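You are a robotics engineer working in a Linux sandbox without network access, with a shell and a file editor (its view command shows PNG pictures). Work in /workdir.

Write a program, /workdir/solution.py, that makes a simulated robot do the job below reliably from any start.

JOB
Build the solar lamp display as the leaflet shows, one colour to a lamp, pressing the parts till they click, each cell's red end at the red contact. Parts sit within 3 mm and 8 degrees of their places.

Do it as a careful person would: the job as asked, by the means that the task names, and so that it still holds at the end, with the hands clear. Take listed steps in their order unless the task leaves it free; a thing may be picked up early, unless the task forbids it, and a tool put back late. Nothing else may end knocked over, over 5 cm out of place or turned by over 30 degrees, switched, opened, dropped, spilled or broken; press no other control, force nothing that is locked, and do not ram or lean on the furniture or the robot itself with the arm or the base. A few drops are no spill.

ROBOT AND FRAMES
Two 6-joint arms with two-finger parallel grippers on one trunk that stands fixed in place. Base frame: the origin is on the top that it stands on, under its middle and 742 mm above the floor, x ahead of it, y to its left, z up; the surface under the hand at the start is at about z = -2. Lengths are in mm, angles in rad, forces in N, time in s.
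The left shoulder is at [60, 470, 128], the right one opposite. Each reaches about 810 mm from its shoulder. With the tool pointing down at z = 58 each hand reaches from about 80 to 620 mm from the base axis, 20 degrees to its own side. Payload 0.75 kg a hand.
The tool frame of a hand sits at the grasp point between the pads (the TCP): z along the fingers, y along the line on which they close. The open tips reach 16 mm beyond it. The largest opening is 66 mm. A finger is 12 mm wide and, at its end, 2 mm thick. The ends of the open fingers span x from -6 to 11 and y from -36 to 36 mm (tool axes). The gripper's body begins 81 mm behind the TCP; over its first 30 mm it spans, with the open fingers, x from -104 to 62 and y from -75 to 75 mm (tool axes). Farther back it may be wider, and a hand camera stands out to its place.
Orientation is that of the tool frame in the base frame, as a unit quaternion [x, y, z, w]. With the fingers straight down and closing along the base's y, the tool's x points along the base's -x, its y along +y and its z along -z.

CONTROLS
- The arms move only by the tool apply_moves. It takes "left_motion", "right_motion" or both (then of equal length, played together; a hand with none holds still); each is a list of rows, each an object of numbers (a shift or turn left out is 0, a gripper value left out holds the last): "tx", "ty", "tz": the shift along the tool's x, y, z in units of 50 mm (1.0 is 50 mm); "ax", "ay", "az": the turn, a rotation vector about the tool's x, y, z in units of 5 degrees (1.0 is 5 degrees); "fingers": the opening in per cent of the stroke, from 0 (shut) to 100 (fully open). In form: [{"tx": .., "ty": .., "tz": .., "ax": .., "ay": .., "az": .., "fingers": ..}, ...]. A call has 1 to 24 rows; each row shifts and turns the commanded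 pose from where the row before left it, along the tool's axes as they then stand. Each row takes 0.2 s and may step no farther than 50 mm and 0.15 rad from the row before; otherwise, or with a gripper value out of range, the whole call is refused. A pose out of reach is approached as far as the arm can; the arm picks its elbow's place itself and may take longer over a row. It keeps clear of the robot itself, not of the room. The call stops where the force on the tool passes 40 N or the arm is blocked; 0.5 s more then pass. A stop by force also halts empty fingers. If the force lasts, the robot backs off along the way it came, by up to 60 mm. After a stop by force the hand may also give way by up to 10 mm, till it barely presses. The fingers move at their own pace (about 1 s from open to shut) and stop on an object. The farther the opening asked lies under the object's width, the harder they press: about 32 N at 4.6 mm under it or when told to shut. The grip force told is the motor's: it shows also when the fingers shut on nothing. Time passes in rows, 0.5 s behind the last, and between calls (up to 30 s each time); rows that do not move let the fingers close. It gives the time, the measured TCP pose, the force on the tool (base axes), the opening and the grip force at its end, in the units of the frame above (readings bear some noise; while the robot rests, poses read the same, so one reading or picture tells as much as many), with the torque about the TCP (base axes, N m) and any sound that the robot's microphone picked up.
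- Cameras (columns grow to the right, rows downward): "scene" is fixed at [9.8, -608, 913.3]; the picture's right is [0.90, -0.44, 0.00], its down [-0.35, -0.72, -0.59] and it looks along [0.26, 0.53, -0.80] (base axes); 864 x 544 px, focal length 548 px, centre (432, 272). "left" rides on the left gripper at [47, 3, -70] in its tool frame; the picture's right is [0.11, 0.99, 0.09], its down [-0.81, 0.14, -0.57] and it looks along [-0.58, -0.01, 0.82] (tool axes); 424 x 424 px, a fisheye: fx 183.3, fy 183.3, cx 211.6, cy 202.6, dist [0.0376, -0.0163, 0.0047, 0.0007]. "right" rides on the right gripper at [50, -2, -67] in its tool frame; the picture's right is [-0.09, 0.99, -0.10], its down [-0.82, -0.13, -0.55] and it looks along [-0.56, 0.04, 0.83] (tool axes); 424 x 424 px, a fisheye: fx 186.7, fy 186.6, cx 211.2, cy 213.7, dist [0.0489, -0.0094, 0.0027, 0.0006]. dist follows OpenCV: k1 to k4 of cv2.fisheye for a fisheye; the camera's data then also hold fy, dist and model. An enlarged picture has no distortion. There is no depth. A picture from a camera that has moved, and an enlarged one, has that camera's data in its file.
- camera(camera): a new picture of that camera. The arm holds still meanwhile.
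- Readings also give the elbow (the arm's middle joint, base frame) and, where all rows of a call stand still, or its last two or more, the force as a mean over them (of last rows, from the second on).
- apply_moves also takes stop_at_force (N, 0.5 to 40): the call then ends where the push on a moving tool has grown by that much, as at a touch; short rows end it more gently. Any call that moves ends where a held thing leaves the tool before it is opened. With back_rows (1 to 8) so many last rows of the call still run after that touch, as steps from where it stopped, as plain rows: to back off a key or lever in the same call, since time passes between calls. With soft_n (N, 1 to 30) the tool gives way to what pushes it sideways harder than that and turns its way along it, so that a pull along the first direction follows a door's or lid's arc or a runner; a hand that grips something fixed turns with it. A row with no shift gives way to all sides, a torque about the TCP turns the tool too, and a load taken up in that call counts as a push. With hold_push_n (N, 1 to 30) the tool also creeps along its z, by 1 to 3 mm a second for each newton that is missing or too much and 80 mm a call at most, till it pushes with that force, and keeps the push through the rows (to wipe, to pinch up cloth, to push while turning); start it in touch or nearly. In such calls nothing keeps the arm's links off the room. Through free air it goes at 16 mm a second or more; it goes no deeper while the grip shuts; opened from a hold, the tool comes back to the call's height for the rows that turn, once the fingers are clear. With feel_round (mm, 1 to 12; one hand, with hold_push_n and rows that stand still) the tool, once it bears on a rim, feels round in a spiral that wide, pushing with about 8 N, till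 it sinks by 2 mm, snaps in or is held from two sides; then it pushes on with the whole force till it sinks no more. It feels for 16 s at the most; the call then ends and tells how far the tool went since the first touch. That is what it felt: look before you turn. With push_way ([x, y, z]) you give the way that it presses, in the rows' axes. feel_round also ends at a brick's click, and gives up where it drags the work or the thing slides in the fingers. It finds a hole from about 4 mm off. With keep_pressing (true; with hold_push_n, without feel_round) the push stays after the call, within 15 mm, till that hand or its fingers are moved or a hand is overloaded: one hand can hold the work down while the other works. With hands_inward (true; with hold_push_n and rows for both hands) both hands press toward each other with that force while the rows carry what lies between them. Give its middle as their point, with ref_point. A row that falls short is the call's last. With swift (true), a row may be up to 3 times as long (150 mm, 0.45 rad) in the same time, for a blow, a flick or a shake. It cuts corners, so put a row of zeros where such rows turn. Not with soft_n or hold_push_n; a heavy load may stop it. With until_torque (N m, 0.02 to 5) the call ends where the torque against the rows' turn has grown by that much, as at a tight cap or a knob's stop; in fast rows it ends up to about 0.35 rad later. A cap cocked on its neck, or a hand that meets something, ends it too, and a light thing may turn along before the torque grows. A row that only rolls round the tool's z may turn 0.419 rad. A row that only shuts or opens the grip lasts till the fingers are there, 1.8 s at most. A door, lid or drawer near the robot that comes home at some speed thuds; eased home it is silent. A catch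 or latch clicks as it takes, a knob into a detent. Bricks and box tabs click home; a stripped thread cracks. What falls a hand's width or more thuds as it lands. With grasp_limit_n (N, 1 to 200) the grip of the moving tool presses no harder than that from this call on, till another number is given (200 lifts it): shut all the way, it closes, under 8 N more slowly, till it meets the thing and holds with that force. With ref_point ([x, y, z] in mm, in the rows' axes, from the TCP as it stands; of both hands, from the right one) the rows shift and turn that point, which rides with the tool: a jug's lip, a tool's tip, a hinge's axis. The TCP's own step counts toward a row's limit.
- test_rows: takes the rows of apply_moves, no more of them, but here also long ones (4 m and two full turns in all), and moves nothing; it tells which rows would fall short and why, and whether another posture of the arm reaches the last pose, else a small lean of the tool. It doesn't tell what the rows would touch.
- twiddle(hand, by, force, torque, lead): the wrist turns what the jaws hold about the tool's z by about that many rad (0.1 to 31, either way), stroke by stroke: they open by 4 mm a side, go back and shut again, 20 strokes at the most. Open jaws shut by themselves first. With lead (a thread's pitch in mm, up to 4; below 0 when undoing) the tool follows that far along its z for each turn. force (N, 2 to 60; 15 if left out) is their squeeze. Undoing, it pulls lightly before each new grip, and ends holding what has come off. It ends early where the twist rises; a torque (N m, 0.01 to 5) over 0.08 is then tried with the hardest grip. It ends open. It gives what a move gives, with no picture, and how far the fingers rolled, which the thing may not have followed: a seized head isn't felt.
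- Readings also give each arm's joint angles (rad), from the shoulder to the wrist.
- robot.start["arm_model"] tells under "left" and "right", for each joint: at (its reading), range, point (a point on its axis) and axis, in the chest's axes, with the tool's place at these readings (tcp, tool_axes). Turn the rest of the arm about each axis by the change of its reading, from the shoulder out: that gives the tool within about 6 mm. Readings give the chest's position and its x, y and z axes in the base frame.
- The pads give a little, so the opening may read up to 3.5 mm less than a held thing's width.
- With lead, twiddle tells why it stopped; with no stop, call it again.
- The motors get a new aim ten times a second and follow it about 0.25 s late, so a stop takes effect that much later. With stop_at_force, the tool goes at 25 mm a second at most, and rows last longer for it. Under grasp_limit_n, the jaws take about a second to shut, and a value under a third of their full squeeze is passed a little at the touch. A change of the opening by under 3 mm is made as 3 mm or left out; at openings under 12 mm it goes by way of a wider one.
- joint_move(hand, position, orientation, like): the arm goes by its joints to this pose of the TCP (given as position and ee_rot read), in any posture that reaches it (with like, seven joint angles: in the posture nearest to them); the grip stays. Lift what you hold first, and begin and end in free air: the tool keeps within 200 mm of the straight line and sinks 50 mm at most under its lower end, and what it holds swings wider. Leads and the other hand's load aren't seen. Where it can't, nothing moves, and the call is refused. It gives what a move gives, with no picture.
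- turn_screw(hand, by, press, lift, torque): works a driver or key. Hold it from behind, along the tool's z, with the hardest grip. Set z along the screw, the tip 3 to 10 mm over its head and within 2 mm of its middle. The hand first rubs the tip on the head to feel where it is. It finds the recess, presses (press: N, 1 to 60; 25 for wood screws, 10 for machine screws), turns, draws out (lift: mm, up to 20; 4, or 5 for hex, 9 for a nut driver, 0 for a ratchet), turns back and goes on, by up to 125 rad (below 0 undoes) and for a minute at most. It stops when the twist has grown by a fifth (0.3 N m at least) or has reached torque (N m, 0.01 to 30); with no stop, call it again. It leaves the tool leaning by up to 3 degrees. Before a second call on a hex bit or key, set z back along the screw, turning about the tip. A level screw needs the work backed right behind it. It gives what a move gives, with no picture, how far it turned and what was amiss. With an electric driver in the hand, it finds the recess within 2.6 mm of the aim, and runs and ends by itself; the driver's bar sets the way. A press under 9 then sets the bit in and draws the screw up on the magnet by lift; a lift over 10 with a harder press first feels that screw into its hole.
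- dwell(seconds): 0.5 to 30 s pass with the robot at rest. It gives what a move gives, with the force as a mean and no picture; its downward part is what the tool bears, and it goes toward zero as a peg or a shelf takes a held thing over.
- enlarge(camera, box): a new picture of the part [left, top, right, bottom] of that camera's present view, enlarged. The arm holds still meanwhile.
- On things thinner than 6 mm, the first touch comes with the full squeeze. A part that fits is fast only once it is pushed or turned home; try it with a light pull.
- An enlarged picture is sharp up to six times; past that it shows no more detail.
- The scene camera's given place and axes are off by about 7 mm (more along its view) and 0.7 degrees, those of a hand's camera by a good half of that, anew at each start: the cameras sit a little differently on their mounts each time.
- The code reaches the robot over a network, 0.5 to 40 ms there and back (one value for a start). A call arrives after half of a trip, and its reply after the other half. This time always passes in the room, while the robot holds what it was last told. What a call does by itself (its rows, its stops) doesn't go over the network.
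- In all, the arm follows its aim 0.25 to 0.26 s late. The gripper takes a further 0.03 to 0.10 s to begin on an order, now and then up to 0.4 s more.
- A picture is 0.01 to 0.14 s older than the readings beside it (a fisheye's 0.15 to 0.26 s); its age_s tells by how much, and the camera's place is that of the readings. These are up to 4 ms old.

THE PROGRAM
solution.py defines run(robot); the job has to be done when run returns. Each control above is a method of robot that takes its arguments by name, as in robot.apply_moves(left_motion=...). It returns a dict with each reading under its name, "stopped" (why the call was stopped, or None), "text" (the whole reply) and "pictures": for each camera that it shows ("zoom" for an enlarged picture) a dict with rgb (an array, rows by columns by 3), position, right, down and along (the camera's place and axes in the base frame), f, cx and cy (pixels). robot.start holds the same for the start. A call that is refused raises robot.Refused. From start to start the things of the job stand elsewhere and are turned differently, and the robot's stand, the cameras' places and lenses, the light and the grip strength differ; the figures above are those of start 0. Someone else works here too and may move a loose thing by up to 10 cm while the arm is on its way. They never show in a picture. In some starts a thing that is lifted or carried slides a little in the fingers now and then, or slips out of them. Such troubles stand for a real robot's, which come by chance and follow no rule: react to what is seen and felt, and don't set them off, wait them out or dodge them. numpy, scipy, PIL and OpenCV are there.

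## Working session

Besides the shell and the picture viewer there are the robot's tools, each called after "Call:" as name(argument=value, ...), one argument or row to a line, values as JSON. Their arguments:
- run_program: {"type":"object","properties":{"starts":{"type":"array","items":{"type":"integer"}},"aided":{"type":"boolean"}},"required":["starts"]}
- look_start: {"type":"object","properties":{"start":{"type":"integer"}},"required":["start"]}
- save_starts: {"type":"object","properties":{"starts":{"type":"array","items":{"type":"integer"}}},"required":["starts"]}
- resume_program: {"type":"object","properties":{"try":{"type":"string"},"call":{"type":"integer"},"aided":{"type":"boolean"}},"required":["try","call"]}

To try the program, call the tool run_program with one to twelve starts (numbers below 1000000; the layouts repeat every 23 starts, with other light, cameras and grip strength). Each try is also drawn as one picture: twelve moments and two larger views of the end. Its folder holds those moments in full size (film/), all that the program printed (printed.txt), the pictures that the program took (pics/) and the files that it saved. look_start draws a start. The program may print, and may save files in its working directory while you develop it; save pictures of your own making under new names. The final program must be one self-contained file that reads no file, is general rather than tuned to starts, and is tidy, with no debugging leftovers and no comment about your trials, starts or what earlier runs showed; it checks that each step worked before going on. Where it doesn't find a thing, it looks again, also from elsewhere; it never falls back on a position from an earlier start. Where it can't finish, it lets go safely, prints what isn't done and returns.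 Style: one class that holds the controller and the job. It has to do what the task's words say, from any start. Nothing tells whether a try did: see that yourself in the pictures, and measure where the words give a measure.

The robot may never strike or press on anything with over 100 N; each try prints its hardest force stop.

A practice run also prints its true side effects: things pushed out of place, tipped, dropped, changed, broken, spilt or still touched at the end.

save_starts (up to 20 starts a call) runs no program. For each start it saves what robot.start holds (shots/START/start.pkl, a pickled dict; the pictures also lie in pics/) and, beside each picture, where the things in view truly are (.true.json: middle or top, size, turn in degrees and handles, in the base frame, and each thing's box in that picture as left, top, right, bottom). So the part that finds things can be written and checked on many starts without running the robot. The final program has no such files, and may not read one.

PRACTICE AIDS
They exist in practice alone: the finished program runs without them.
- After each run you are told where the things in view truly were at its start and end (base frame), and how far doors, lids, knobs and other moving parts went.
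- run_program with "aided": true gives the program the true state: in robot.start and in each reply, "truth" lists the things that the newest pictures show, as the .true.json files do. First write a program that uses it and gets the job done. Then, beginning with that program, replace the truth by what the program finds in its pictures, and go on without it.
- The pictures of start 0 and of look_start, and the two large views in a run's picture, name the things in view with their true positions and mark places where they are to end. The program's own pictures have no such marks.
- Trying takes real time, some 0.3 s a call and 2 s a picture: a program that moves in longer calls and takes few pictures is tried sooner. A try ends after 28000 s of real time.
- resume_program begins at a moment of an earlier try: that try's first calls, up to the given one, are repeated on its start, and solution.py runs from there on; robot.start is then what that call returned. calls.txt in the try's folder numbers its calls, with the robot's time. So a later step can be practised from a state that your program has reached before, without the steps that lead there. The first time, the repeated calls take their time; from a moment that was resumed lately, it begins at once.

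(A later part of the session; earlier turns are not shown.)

View /workdir/v/g0.png

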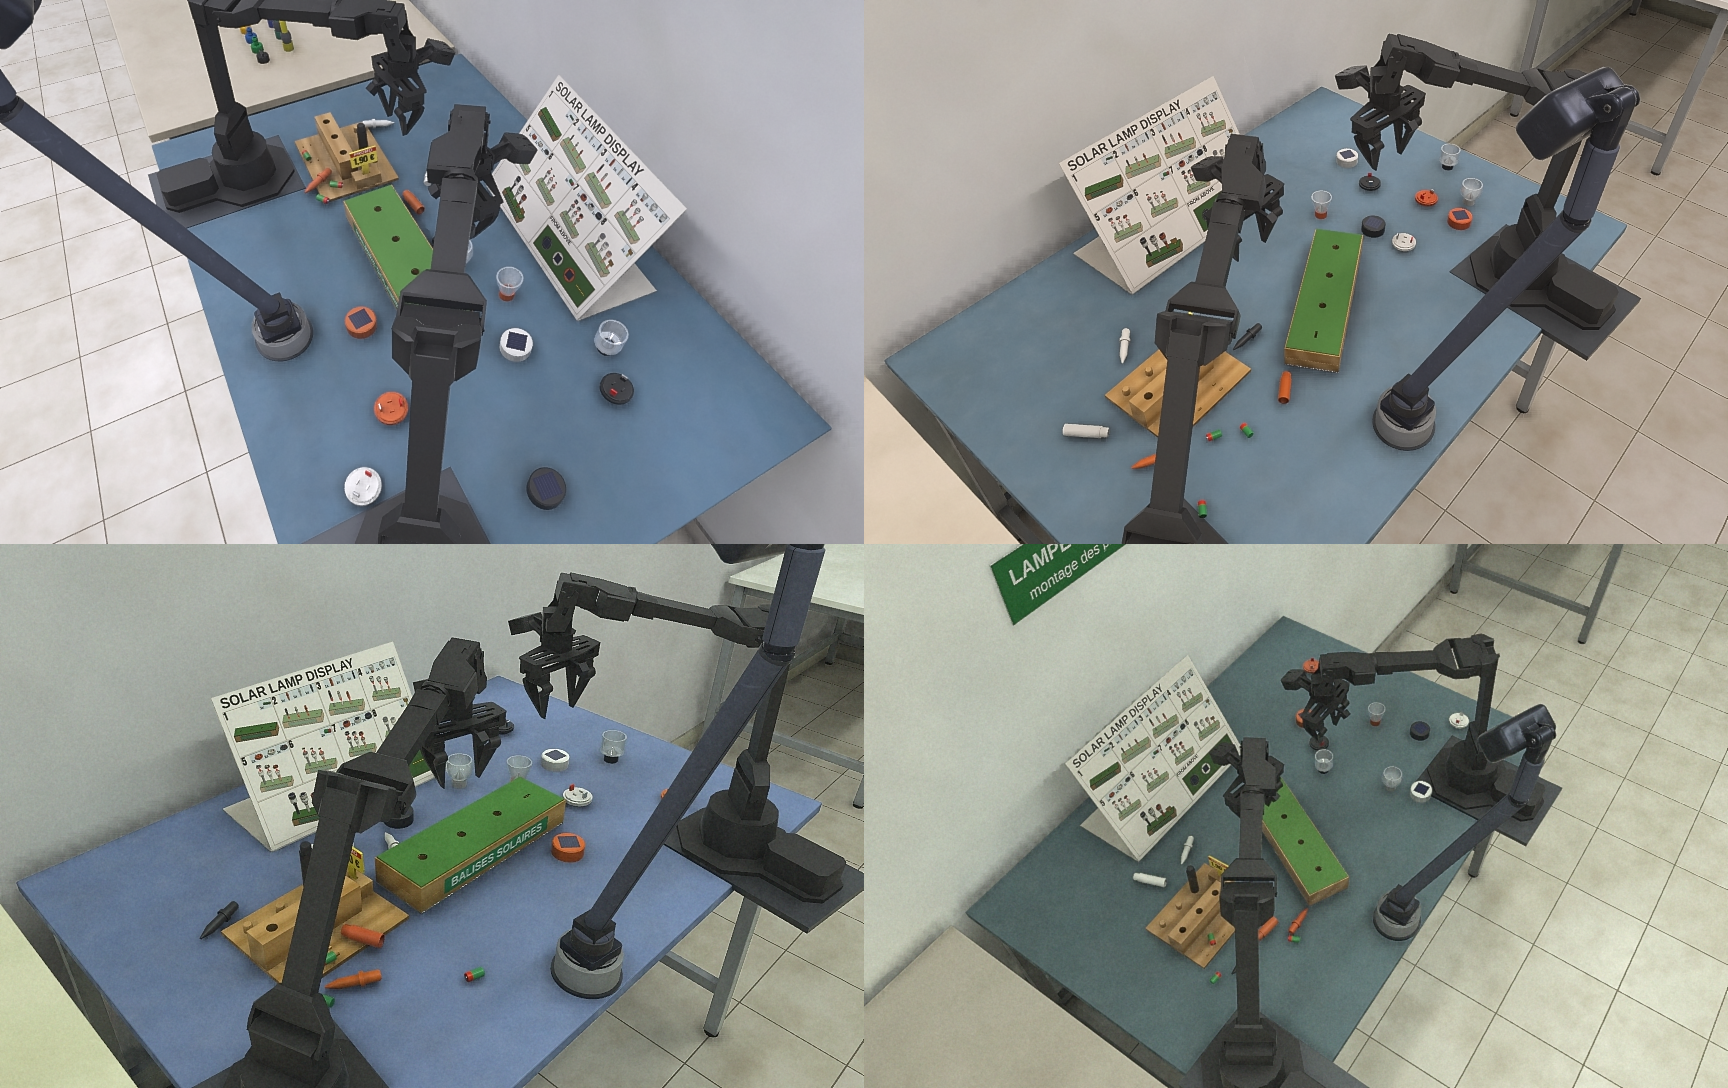

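View /workdir/v/g1.png

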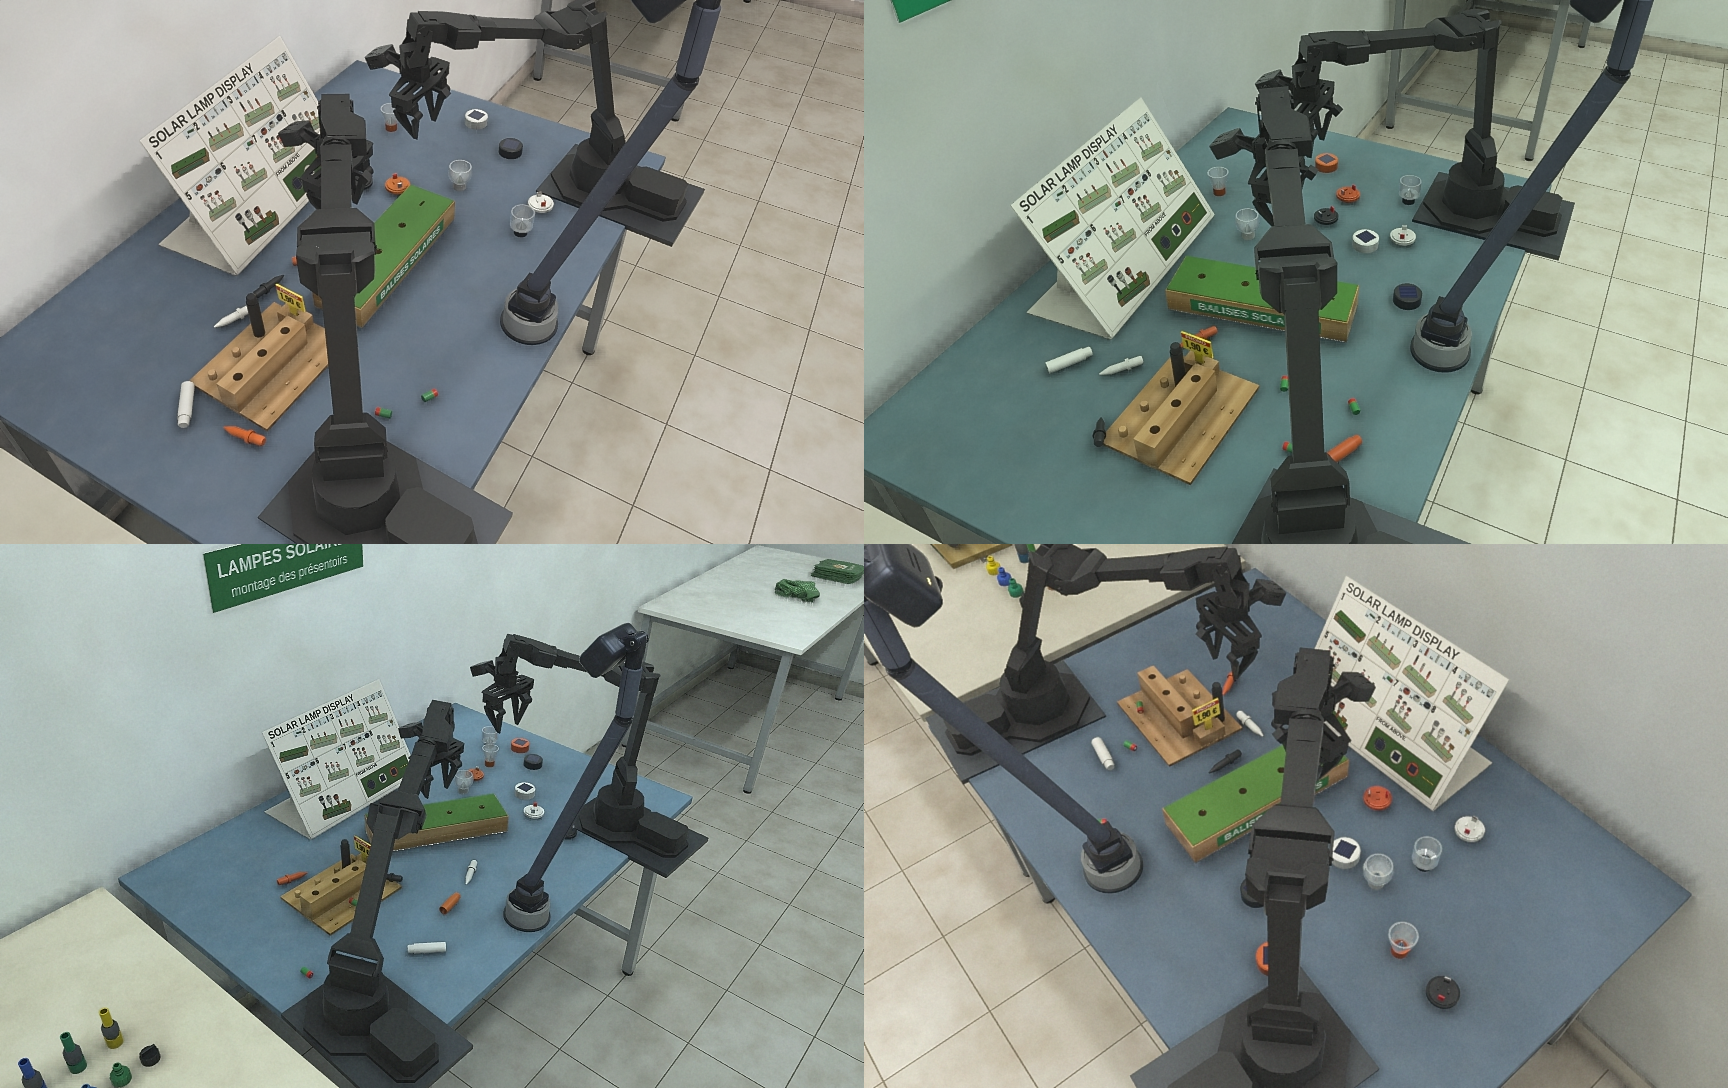

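```bash
cd /workdir; cat > solution.py <<'E'
import numpy as np, pickle
from scipy.spatial.transform import Rotation as R
def run(robot):
    print([k for k in dir(robot) if not k.startswith('_')])
    def quat(tilt,yaw=0):
        M=np.diag([-1.,1,-1])
        return list((R.from_euler('z',yaw)*R.from_euler('y',-tilt)*R.from_matrix(M)).as_quat())
    r=robot.enlarge(camera='right',box=[120,200,370,400]); print(r['text']); print({k:(v if k!='rgb' else v.shape) for k,v in r['pictures']['zoom'].items()}); print(r.keys())
    print(r.get('truth'))
    r=robot.joint_move(hand='left',position=[250,450,300],orientation=quat(0)); print(r['text'])
    r=robot.joint_move(hand='right',position=[380,-50,250],orientation=quat(0.3)); print(r['text'])
    r=robot.camera(camera='right')
    r=robot.enlarge(camera='right',box=[100,100,320,320])
    r=robot.joint_move(hand='right',position=[150,-650,300],orientation=quat(0,-1)); print(r['text'])
    r=robot.camera(camera='scene')
    r=robot.enlarge(camera='scene',box=[480,70,700,330])
    r=robot.enlarge(camera='scene',box=[280,100,420,220])
    r=robot.apply_moves(left_motion=[{'tx':0.2}]); print(r['text']); print(r.keys(), r['pictures'].keys())
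E
```

```text
(no output)
```

Call:
run_program(
  starts=[0],
  aided=true,
)

```text
start 0: the program ran to its end; ended at 6 s after 10 calls; force stops 0; side effects: none; picture: runs/003_start0/film.png
truly, at the start (base frame, mm): lamp display stand middle [273.0, 41.0, 28.0], turned -91.0 degrees; price sign middle [303.0, 313.0, 53.0], turned -2.0 degrees; black lamp spike middle [391.0, 90.0, 9.0], turned -46.0 degrees; black lamp tube middle [328.0, 384.0, 59.0], turned -12.0 degrees; black lamp lens middle [530.0, -300.0, 28.0], turned 98.0 degrees; black lamp head middle [493.0, -377.0, 13.0], turned -159.0 degrees; rechargeable cell middle [204.0, 454.0, 14.0], turned 94.0 degrees; black lamp lid middle [285.0, -464.0, 10.0], turned 173.0 degrees; white lamp spike middle [411.0, 493.0, 10.0], turned -56.0 degrees; white lamp tube middle [452.0, 270.0, 10.0], turned 50.0 degrees; white lamp lens middle [381.0, 3.0, 28.0], turned -98.0 degrees; white lamp head middle [28.0, -330.0, 13.0], turned 35.0 degrees; rechargeable cell middle [233.0, 326.0, 14.0], turned -36.0 degrees; white lamp lid middle [380.0, -222.0, 10.0], turned -132.0 degrees; orange lamp spike middle [196.0, 355.0, 16.0], turned -83.0 degrees; orange lamp tube middle [369.0, 200.0, 10.0], turned -84.0 degrees
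truly, at the end (base frame, mm): lamp display stand middle [273.0, 41.0, 28.0], turned -91.0 degrees; price sign middle [303.0, 313.0, 53.0], turned -2.0 degrees; black lamp spike middle [391.0, 90.0, 9.0], turned -46.0 degrees; black lamp tube middle [328.0, 384.0, 59.0], turned -12.0 degrees; black lamp lens middle [530.0, -300.0, 28.0], turned 98.0 degrees; black lamp head middle [493.0, -377.0, 13.0], turned -159.0 degrees; rechargeable cell middle [204.0, 454.0, 14.0], turned 94.0 degrees; black lamp lid middle [285.0, -464.0, 10.0], turned 173.0 degrees; white lamp spike middle [411.0, 493.0, 10.0], turned -56.0 degrees; white lamp tube middle [452.0, 270.0, 10.0], turned 50.0 degrees; white lamp lens middle [381.0, 3.0, 28.0], turned -98.0 degrees; white lamp head middle [28.0, -330.0, 13.0], turned 35.0 degrees; rechargeable cell middle [233.0, 326.0, 14.0], turned -36.0 degrees; white lamp lid middle [380.0, -222.0, 10.0], turned -132.0 degrees; orange lamp spike middle [196.0, 355.0, 16.0], turned -83.0 degrees; orange lamp tube middle [369.0, 200.0, 10.0], turned -84.0 degrees
, 297.4]
left_ee_rot: [0.0, 1.0, 0.0, -0.006]
left_force: [3.6, -2.6, 3.2]
left_moment: [-0.03, -0.11, 0.07]
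left_finger_gap: 65.9
left_grasp_force: 0.0
left_joint angles: [0.11, -0.51, 0.0, 1.817, 0.002, 1.848, 0.11]
left_elbow: [-34.0, 480.1, 419.0]
right_position: [379.2, -51.9, 239.7]
right_ee_rot: [-0.001, 0.99, -0.01, 0.138]
right_force: [-6.4, -10.1, -5.5]
right_moment: [-0.05, 0.13, 0.02]
right_finger_gap: 65.9
right_grasp_force: 0.1
right_joint angles: [1.011, 0.559, 0.0, 0.74, -0.244, 1.709, 0.956]
right_elbow: [171.1, -293.0, 350.8]
chest position: [0.3, 0.0, 128.0]
chest axes: [[1.0, 0.0, 0.0], [0.0, 1.0, 0.0], [0.0, 0.0, 1.0]]
t: 5.5
left_position: [251.4, 448.6, 297.4]
left_ee_rot: [0.0, 1.0, 0.0, -0.006]
left_force: [4.5, -2.1, 4.4]
left_moment: [-0.02, -0.09, 0.08]
left_finger_gap: 65.9
left_grasp_force: 0.1
left_joint angles: [0.11, -0.51, 0.0, 1.817, 0.002, 1.848, 0.11]
left_elbow: [-34.0, 480.1, 419.0]
right_position: [151.8, -649.9, 297.2]
right_ee_rot: [0.479, 0.878, 0.004, -0.006]
right_force: [2.8, -1.9, 4.0]
right_moment: [0.09, 0.0, -0.11]
right_finger_gap: 65.9
right_grasp_force: 0.0
right_joint angles: [-1.1, -0.478, 0.0, 1.796, 0.0, 1.84, -0.103]
right_elbow: [21.1, -394.0, 421.9]
chest position: [0.3, 0.0, 128.0]
chest axes: [[1.0, 0.0, 0.0], [0.0, 1.0, 0.0], [0.0, 0.0, 1.0]]
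t: 6.3
left_position: [242.6, 449.6, 297.0]
left_ee_rot: [0.0, 1.0, 0.0, -0.005]
left_force: [2.8, -0.6, 4.2]
left_moment: [-0.02, -0.1, -0.06]
left_finger_gap: 65.9
left_grasp_force: 0.1
left_joint angles: [0.11, -0.539, 0.0, 1.838, 0.002, 1.854, 0.11]
left_elbow: [-41.8, 480.9, 415.8]
right_position: [151.8, -649.9, 297.1]
right_ee_rot: [0.478, 0.878, 0.005, -0.006]
right_force: [4.0, -2.2, 4.6]
right_moment: [0.09, 0.0, -0.05]
right_finger_gap: 65.9
right_grasp_force: 0.1
right_joint angles: [-1.1, -0.478, 0.0, 1.798, 0.0, 1.84, -0.103]
right_elbow: [21.1, -394.0, 421.9]
left joints allow a turn about the tool's z of: [3.142, -2.793]
chest position: [0.3, 0.0, 128.0]
chest axes: [[1.0, 0.0, 0.0], [0.0, 1.0, 0.0], [0.0, 0.0, 1.0]]
dict_keys(['stopped', 'text', 't', 'left_position', 'left_ee_rot', 'left_force', 'left_moment', 'left_finger_gap', 'left_grasp_force', 'left_joint angles', 'left_elbow', 'right_position', 'right_ee_rot', 'right_force', 'right_moment', 'right_finger_gap', 'right_grasp_force', 'right_joint angles', 'right_elbow', "left joints allow a turn about the tool's z of", 'chest position', 'chest axes', 'truth', 'pictures']) dict_keys([])
```

```bash
cd /workdir; ls -R runs/003_start0; cat runs/003_start0/calls.txt; head -c 5000 runs/003_start0/printed.txt
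```

```text
runs/003_start0:
calls.txt
film
film.png
pics
printed.txt
solution.py

runs/003_start0/film:
00_0s.png
01_0s.png
02_6s.png
03_6s.png
04_6s.png
05_6s.png
06_6s.png
07_6s.png
08_6s.png
09_6s.png
10_6s.png
11_6s.png

runs/003_start0/pics:
000_left.json
000_left.png
000_right.json
000_right.png
000_scene.json
000_scene.png
001_zoom.json
001_zoom.png
004_right.json
004_right.png
005_zoom.json
005_zoom.png
008_scene.json
008_scene.png
009_zoom.json
009_zoom.png
010_zoom.json
010_zoom.png
1 0.0 s enlarge
2 1.4 s joint_move
3 2.5 s joint_move
4 2.5 s camera
5 2.5 s enlarge
6 5.5 s joint_move
7 5.6 s camera
8 5.6 s enlarge
9 5.6 s enlarge
10 6.3 s apply_moves
['Refused', 'start']
0.78 times; it has an f, cx and cy of its own
{'position': array([294. , -78.3, 299. ]), 'right': array([0.0848, 0.9927, 0.0856]), 'down': array([ 0.8306, -0.1179,  0.5442]), 'along': array([ 0.5503,  0.0249, -0.8345]), 'f': 144.7, 'cx': 113.5, 'cy': 113.5, 'age_s': 0.17, 'rgb': (424, 424, 3)}
dict_keys(['stopped', 'text', '0.78 times; it has an f, cx and cy of its own', 'truth', 'pictures'])
[{'name': 'lamp display stand', 'centre': [273.0, 41.0, 28.0], 'size': [374.0, 114.0, 60.0], 'yaw': -91.0, 'tilt': 0, 'foot_top_z': [-2.0, 59.0]}, {'name': 'price sign', 'centre': [303.0, 313.0, 53.0], 'size': [62.0, 4.0, 94.0], 'yaw': -2.0, 'tilt': 2, 'foot_top_z': [7.0, 100.0]}, {'name': 'black lamp spike', 'centre': [391.0, 90.0, 9.0], 'size': [23.0, 23.0, 83.0], 'yaw': -46.0, 'tilt': 83, 'foot_top_z': [-12.0, 29.0]}, {'name': 'black lamp tube', 'centre': [328.0, 384.0, 59.0], 'size': [23.0, 23.0, 104.0], 'yaw': -12.0, 'tilt': 0, 'foot_top_z': [7.0, 111.0]}, {'name': 'black lamp lens', 'centre': [530.0, -300.0, 28.0], 'size': [52.0, 52.0, 60.0], 'yaw': 98.0, 'tilt': 0, 'foot_top_z': [-2.0, 59.0]}, {'name':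 'black lamp head', 'centre': [493.0, -377.0, 13.0], 'size': [58.0, 58.0, 30.0], 'yaw': -159.0, 'tilt': 0, 'foot_top_z': [-2.0, 28.0]}, {'name': 'rechargeable cell', 'centre': [204.0, 454.0, 14.0], 'size': [29.0, 14.0, 14.0], 'yaw': 94.0, 'tilt': 0, 'foot_top_z': [7.0, 21.0]}, {'name': 'black lamp lid', 'centre': [285.0, -464.0, 10.0], 'size': [59.0, 59.0, 24.0], 'yaw': 173.0, 'tilt': 0, 'foot_top_z': [-2.0, 22.0]}, {'name': 'white lamp spike', 'centre': [411.0, 493.0, 10.0], 'size': [23.0, 23.0, 83.0], 'yaw': -56.0, 'tilt': 80, 'foot_top_z': [-11.0, 30.0]}, {'name': 'white lamp tube', 'centre': [452.0, 270.0, 10.0], 'size': [23.0, 23.0, 85.0], 'yaw': 50.0, 'tilt': 90, 'foot_top_z': [-2.0, 21.0]}, {'name': 'white lamp lens', 'centre': [381.0, 3.0, 28.0], 'size': [58.0, 58.0, 60.0], 'yaw': -98.0, 'tilt': 0, 'foot_top_z': [-2.0, 59.0]}, {'name': 'white lamp head', 'centre': [28.0, -330.0, 13.0], 'size': [58.0, 58.0, 30.0], 'yaw': 35.0, 'tilt': 0, 'foot_top_z': [-2.0, 28.0]}, {'name': 'rechargeable cell', 'centre': [233.0, 326.0, 14.0], 'size': [29.0, 14.0, 14.0], 'yaw': -36.0, 'tilt': 0, 'foot_top_z': [7.0, 21.0]}, {'name': 'white lamp lid', 'centre': [380.0, -222.0, 10.0], 'size': [59.0, 59.0, 24.0], 'yaw': -132.0, 'tilt': 0, 'foot_top_z': [-2.0, 22.0]}, {'name': 'orange lamp spike', 'centre': [196.0, 355.0, 16.0], 'size': [23.0, 23.0, 83.0], 'yaw': -83.0, 'tilt': 80, 'foot_top_z': [-7.0, 39.0]}, {'name': 'orange lamp tube', 'centre': [369.0, 200.0, 10.0], 'size': [23.0, 23.0, 66.0], 'yaw': -84.0, 'tilt': 90, 'foot_top_z': [-2.0, 21.0]}]
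t: 1.4
left_position: [251.7, 448.6, 297.7]
left_ee_rot: [0.0, 1.0, 0.0, -0.005]
left_force: [3.5, -2.1, 4.5]
left_moment: [0.01, -0.1, 0.09]
left_finger_gap: 65.9
left_grasp_force: 0.1
left_joint angles: [0.11, -0.51, 0.0, 1.815, 0.002, 1.847, 0.11]
left_elbow: [-34.0, 480.1, 419.0]
right_position: [342.3, -76.7, 230.3]
right_ee_rot: [-0.004, 1.0, -0.009, -0.008]
right_force: [-2.2, -4.5, -2.4]
right_moment: [0.05, -0.09, 0.01]
right_finger_gap: 65.9
right_grasp_force: 0.0
right_joint angles: [0.948, 0.501, 0.0, 0.841, 0.003, 1.822, 0.939]
right_elbow: [174.9, -311.0, 362.0]
chest position: [0.3, 0.0, 128.0]
chest axes: [[1.0, 0.0001, 0.0], [-0.0001, 1.0, 0.0], [0.0, 0.0, 1.0]]
t: 2.5
left_position: [251.4, 448.6, 297.4]
left_ee_rot: [0.0, 1.0, 0.0, -0.006]
left_force: [3.6, -2.6, 3.2]
left_moment: [-0.03, -0.11, 0.07]
left_finger_gap: 65.9
left_grasp_force: 0.0
left_joint angles: [0.11, -0.51, 0.0, 1.817, 0.002, 1.848, 0.11]
left_elbow: [-34.0, 480.1, 419.0]
right_position: [379.2, -51.9, 239.7]
right_ee_rot: [-0.001, 0.99, -0.01, 0.138]
right_force: [-6.4, -10.1, -5.5]
right_moment: [-0.05, 0.13, 0.02]
right_finger_gap: 65.9
right_grasp_force: 0.1
right_joint angles: [1.011, 0.559, 0.0, 0.74, -0.244, 1.709, 0.956]
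right_elbow: [171.1, -293.0, 350.8]
chest position: [0.3, 0.0, 128.0]
chest axes: [[1.0, 0.0, 0.0], [0.0, 1.0, 0.0], [0.0, 0.0, 1.0]]
t: 5.5
left_position: [251.4, 448.6, 297.4]
left_ee_rot: [0.0, 1.0, 0.0, -0.006]
left_force: [4.5, -2.1, 4.4]
left_moment: [-0.02, -0.09, 0.08]
left_finger_gap: 65.9
left_grasp_force: 0.1
left_joint angles: [0.11, -0.51, 0.0, 1.817, 0.002, 1.848, 0.11]
left_elbow: [-34.0, 480.1, 419.0]
right_position: [151.8, -649.9, 297.2]
right_ee_rot: [0.479, 0.878, 0.004, -0.006]
right_force: [2.8, -1.9, 4.0]
right_moment: [0.09, 0.0, -0.11]
right_finger_gap: 65.9
right_grasp_force: 0.0
right_joint angles: [-1.1, -0.478, 0.0, 1.796, 0.0, 1.84, -0.103]
right_elbow: [21.1, -394.0, 421.9]
chest position: [0.3, 0.0, 128.0]
chest axes: [[1.0, 0.0, 0.0], [0.0, 1.0, 0.0], [0.0, 0.0, 1.0]]
t: 6.3
left_position: [242.6, 449.6, 297.0]
left_ee_rot: [0.0, 1.0, 0.0, -0.005]
left_force: [2.8, -0.6, 4.2]
left_moment: [-0.02, -0.1, -0.06]
left_finger_gap: 65.9
left_grasp_force: 0.1
left_joint angles: [0.11, -0.539, 0.0, 1.838, 0.002, 1.854, 0.11]
```

```bash
cd /workdir; cat > mont.py <<'E'
import sys,cv2,numpy as np
# usage: mont.py out cols scale files...
out,cols,sc=sys.argv[1],int(sys.argv[2]),float(sys.argv[3])
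ims=[]
for f in sys.argv[4:]:
    im=cv2.imread(f); im=cv2.resize(im,None,fx=sc,fy=sc,interpolation=cv2.INTER_CUBIC if sc>1 else cv2.INTER_AREA)
    cv2.putText(im,f.split('/')[-1],(3,12),0,0.45,(0,255,255),1); ims.append(im)
h=max(i.shape[0] for i in ims);w=max(i.shape[1] for i in ims)
rows=(len(ims)+cols-1)//cols
M=np.zeros((rows*h,cols*w,3),np.uint8)
for k,i in enumerate(ims): M[k//cols*h:k//cols*h+i.shape[0],k%cols*w:k%cols*w+i.shape[1]]=i
cv2.imwrite(out,M)
E
cd runs/003_start0/pics; cat 005_zoom.json 009_zoom.json; python3 ../../../mont.py ../../../v/a.png 3 1 001_zoom.png 004_right.png 005_zoom.png 008_scene.png 009_zoom.png 010_zoom.png; python3 -c "
import cv2
for f in ['009','010']: print(cv2.imread(f+'_zoom.png').shape)"
```

```text
{"position": [313.4, -53.1, 291.6], "right": [0.0595, 0.9926, 0.1055], "down": [0.6395, -0.119, 0.7595], "along": [0.7664, 0.0223, -0.6418], "f": 282.8, "cx": 214.7, "cy": 220.8, "age_s": 0.168}{"position": [9.8, -608.0, 913.3], "right": [0.8973, -0.4414, 0.0], "down": [-0.355, -0.7216, -0.5944], "along": [0.2624, 0.5334, -0.8042], "f": 1145.4, "cx": 101.4, "cy": 422.6, "age_s": 0.025}(544, 864, 3)
(544, 864, 3)
```

View /workdir/v/a.png

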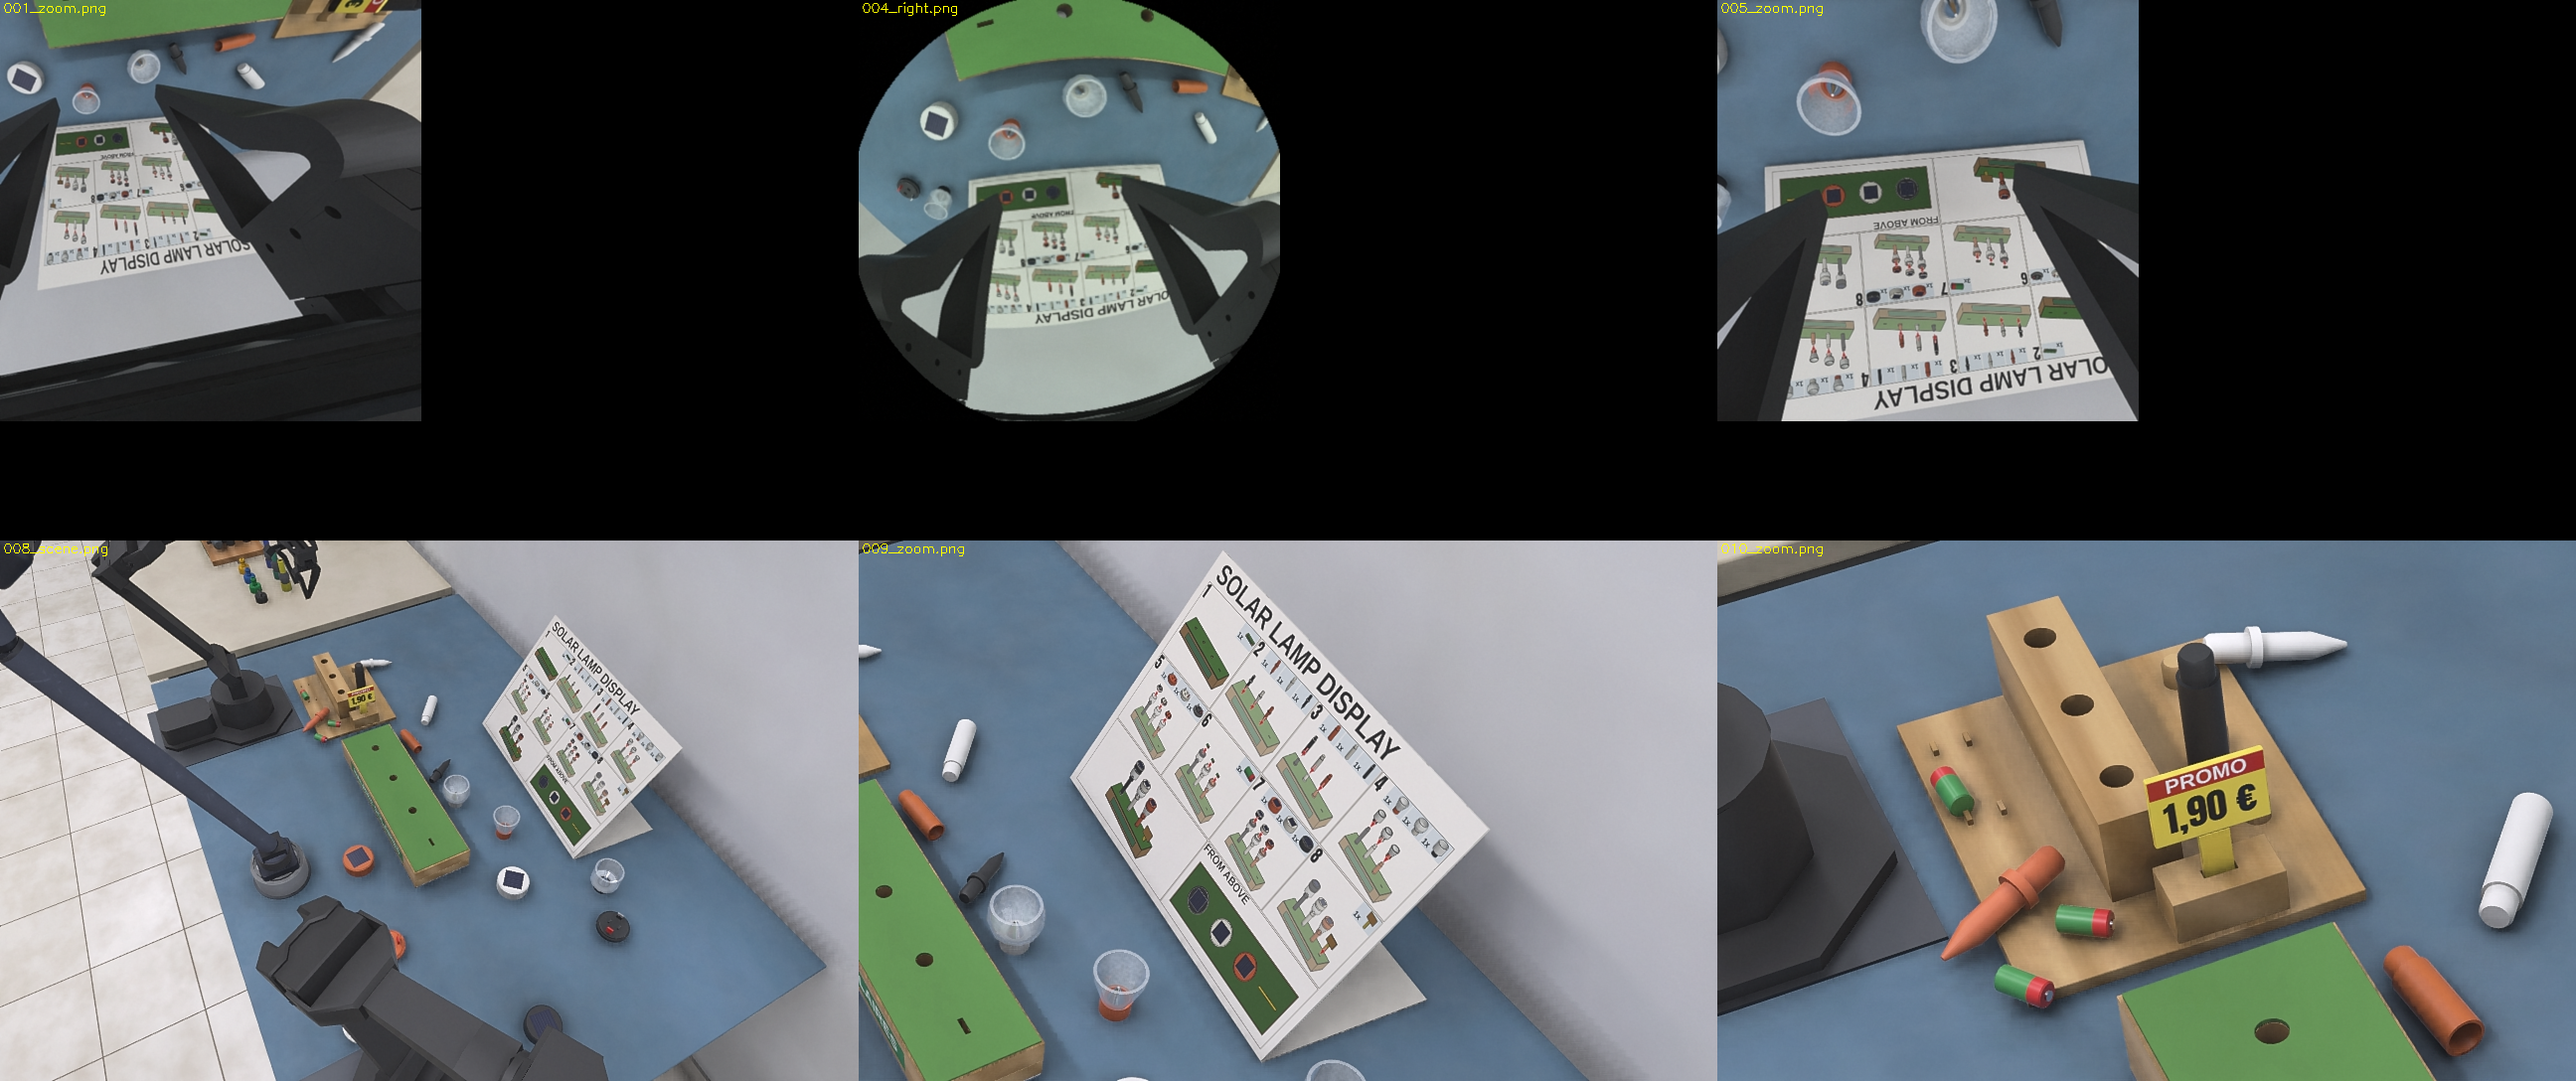

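```bash
cd /workdir; cat > solution.py <<'E'
import numpy as np, pickle
from scipy.spatial.transform import Rotation as R
def run(robot):
    def quat(tilt,yaw=0):
        M=np.diag([-1.,1,-1])
        return list((R.from_euler('z',yaw)*R.from_euler('y',-tilt)*R.from_matrix(M)).as_quat())
    sc=robot.start['pictures']['scene']
    def px(P,c=sc):
        d=np.array(P)-c['position']; z=d@c['along']; return c['cx']+c['f']*(d@c['right'])/z, c['cy']+c['f']*(d@c['down'])/z
    def zoom(P,w=72):
        u,v=px(P); r=robot.enlarge(camera='scene',box=[u-w,v-w*544/864,u+w,v+w*544/864]); print(r['text'])
    zoom([28,-330,13],45)
    zoom([120,-225,13],45)
    r=robot.joint_move(hand='left',position=[250,450,300],orientation=quat(0))
    r=robot.joint_move(hand='right',position=[150,-650,300],orientation=quat(0,-1))
    for P in [[493,-377,13],[530,-300,28],[381,3,28],[380,-222,10]]: zoom(P,45)
    for (u,v) in [(550,125),(550,200),(630,180),(630,240),(560,275)]:
        robot.enlarge(camera='scene',box=[u-80,v-50,u+80,v+50])
    r=robot.joint_move(hand='right',position=[400,0,170],orientation=quat(0.55))
    robot.camera(camera='right')
    for u in (150,212,274):
      for v in (110,170,230):
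        robot.enlarge(camera='right',box=[u-40,v-40,u+40,v+40])
E
```

```text
(no output)
```

Call:
run_program(
  starts=[0],
  aided=true,
)

```text
start 0: the program ran to its end; ended at 8 s after 24 calls; force stops 0; side effects: none; picture: runs/004_start0/film.png
truly, at the start (base frame, mm): lamp display stand middle [273.0, 41.0, 28.0], turned -91.0 degrees; price sign middle [303.0, 313.0, 53.0], turned -2.0 degrees; black lamp spike middle [391.0, 90.0, 9.0], turned -46.0 degrees; black lamp tube middle [328.0, 384.0, 59.0], turned -12.0 degrees; black lamp lens middle [530.0, -300.0, 28.0], turned 98.0 degrees; black lamp head middle [493.0, -377.0, 13.0], turned -159.0 degrees; rechargeable cell middle [204.0, 454.0, 14.0], turned 94.0 degrees; black lamp lid middle [285.0, -464.0, 10.0], turned 173.0 degrees; white lamp spike middle [411.0, 493.0, 10.0], turned -56.0 degrees; white lamp tube middle [452.0, 270.0, 10.0], turned 50.0 degrees; white lamp lens middle [381.0, 3.0, 28.0], turned -98.0 degrees; white lamp head middle [28.0, -330.0, 13.0], turned 35.0 degrees; rechargeable cell middle [233.0, 326.0, 14.0], turned -36.0 degrees; white lamp lid middle [380.0, -222.0, 10.0], turned -132.0 degrees; orange lamp spike middle [196.0, 355.0, 16.0], turned -83.0 degrees; orange lamp tube middle [369.0, 200.0, 10.0], turned -84.0 degrees
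truly, at the end (base frame, mm): lamp display stand middle [273.0, 41.0, 28.0], turned -91.0 degrees; price sign middle [303.0, 313.0, 53.0], turned -2.0 degrees; black lamp spike middle [391.0, 90.0, 9.0], turned -46.0 degrees; black lamp tube middle [328.0, 384.0, 59.0], turned -12.0 degrees; black lamp lens middle [530.0, -300.0, 28.0], turned 98.0 degrees; black lamp head middle [493.0, -377.0, 13.0], turned -159.0 degrees; rechargeable cell middle [204.0, 454.0, 14.0], turned 94.0 degrees; black lamp lid middle [285.0, -464.0, 10.0], turned 173.0 degrees; white lamp spike middle [411.0, 493.0, 10.0], turned -56.0 degrees; white lamp tube middle [452.0, 270.0, 10.0], turned 50.0 degrees; white lamp lens middle [381.0, 3.0, 28.0], turned -98.0 degrees; white lamp head middle [28.0, -330.0, 13.0], turned 35.0 degrees; rechargeable cell middle [233.0, 326.0, 14.0], turned -36.0 degrees; white lamp lid middle [380.0, -222.0, 10.0], turned -132.0 degrees; orange lamp spike middle [196.0, 355.0, 16.0], turned -83.0 degrees; orange lamp tube middle [369.0, 200.0, 10.0], turned -84.0 degrees
9.60 times; it has an f, cx and cy of its own
9.59 times; it has an f, cx and cy of its own
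9.60 times; it has an f, cx and cy of its own
9.60 times; it has an f, cx and cy of its own
9.60 times; it has an f, cx and cy of its own
9.59 times; it has an f, cx and cy of its own
```

```bash
cd /workdir/runs/004_start0/pics; ls; python3 ../../../mont.py ../../../v/a.png 3 0.6 001_zoom.png 002_zoom.png 005_zoom.png 006_zoom.png 007_zoom.png 008_zoom.png
cd /workdir; cat > rect.py <<'E'
import cv2,json,numpy as np
d='runs/004_start0/pics/'
# corners in original scene px
c0=json.load(open('runs/003_start0/pics/009_zoom.json'))
k=2592/2576
C=np.array([[1223,551],[1489,828],[1262,1061],[1070,777]])*k-[864,544]
N=(C-[c0['cx'],c0['cy']])/c0['f']
W,H=1800,1400
Hm=cv2.getPerspectiveTransform(np.float32([[0,0],[W,0],[W,H],[0,H]]),np.float32(N))
out=np.zeros((H,W,3),np.uint8)
for f in ['../../003_start0/pics/009']+['%03d'%i for i in range(9,14)]:
    c=json.load(open(d+f+'_zoom.json')); im=cv2.imread(d+f+'_zoom.png')
    K=np.array([[c['f'],0,c['cx']],[0,c['f'],c['cy']],[0,0,1]])
    w=cv2.warpPerspective(im,K@Hm,(W,H),flags=cv2.WARP_INVERSE_MAP|cv2.INTER_CUBIC)
    m=cv2.warpPerspective(np.ones(im.shape[:2],np.uint8),K@Hm,(W,H),flags=cv2.WARP_INVERSE_MAP|cv2.INTER_NEAREST)
    m=cv2.erode(m,np.ones((9,9)))
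    out[m>0]=w[m>0]
cv2.imwrite('v/b.png',out)
E
python3 rect.py
```

```text
000_left.json
000_left.png
000_right.json
000_right.png
000_scene.json
000_scene.png
001_zoom.json
001_zoom.png
002_zoom.json
002_zoom.png
005_zoom.json
005_zoom.png
006_zoom.json
006_zoom.png
007_zoom.json
007_zoom.png
008_zoom.json
008_zoom.png
009_zoom.json
009_zoom.png
010_zoom.json
010_zoom.png
011_zoom.json
011_zoom.png
012_zoom.json
012_zoom.png
013_zoom.json
013_zoom.png
016_right.json
016_right.png
017_zoom.json
017_zoom.png
018_zoom.json
018_zoom.png
019_zoom.json
019_zoom.png
020_zoom.json
020_zoom.png
021_zoom.json
021_zoom.png
022_zoom.json
022_zoom.png
023_zoom.json
023_zoom.png
024_zoom.json
024_zoom.png
025_zoom.json
025_zoom.png
```

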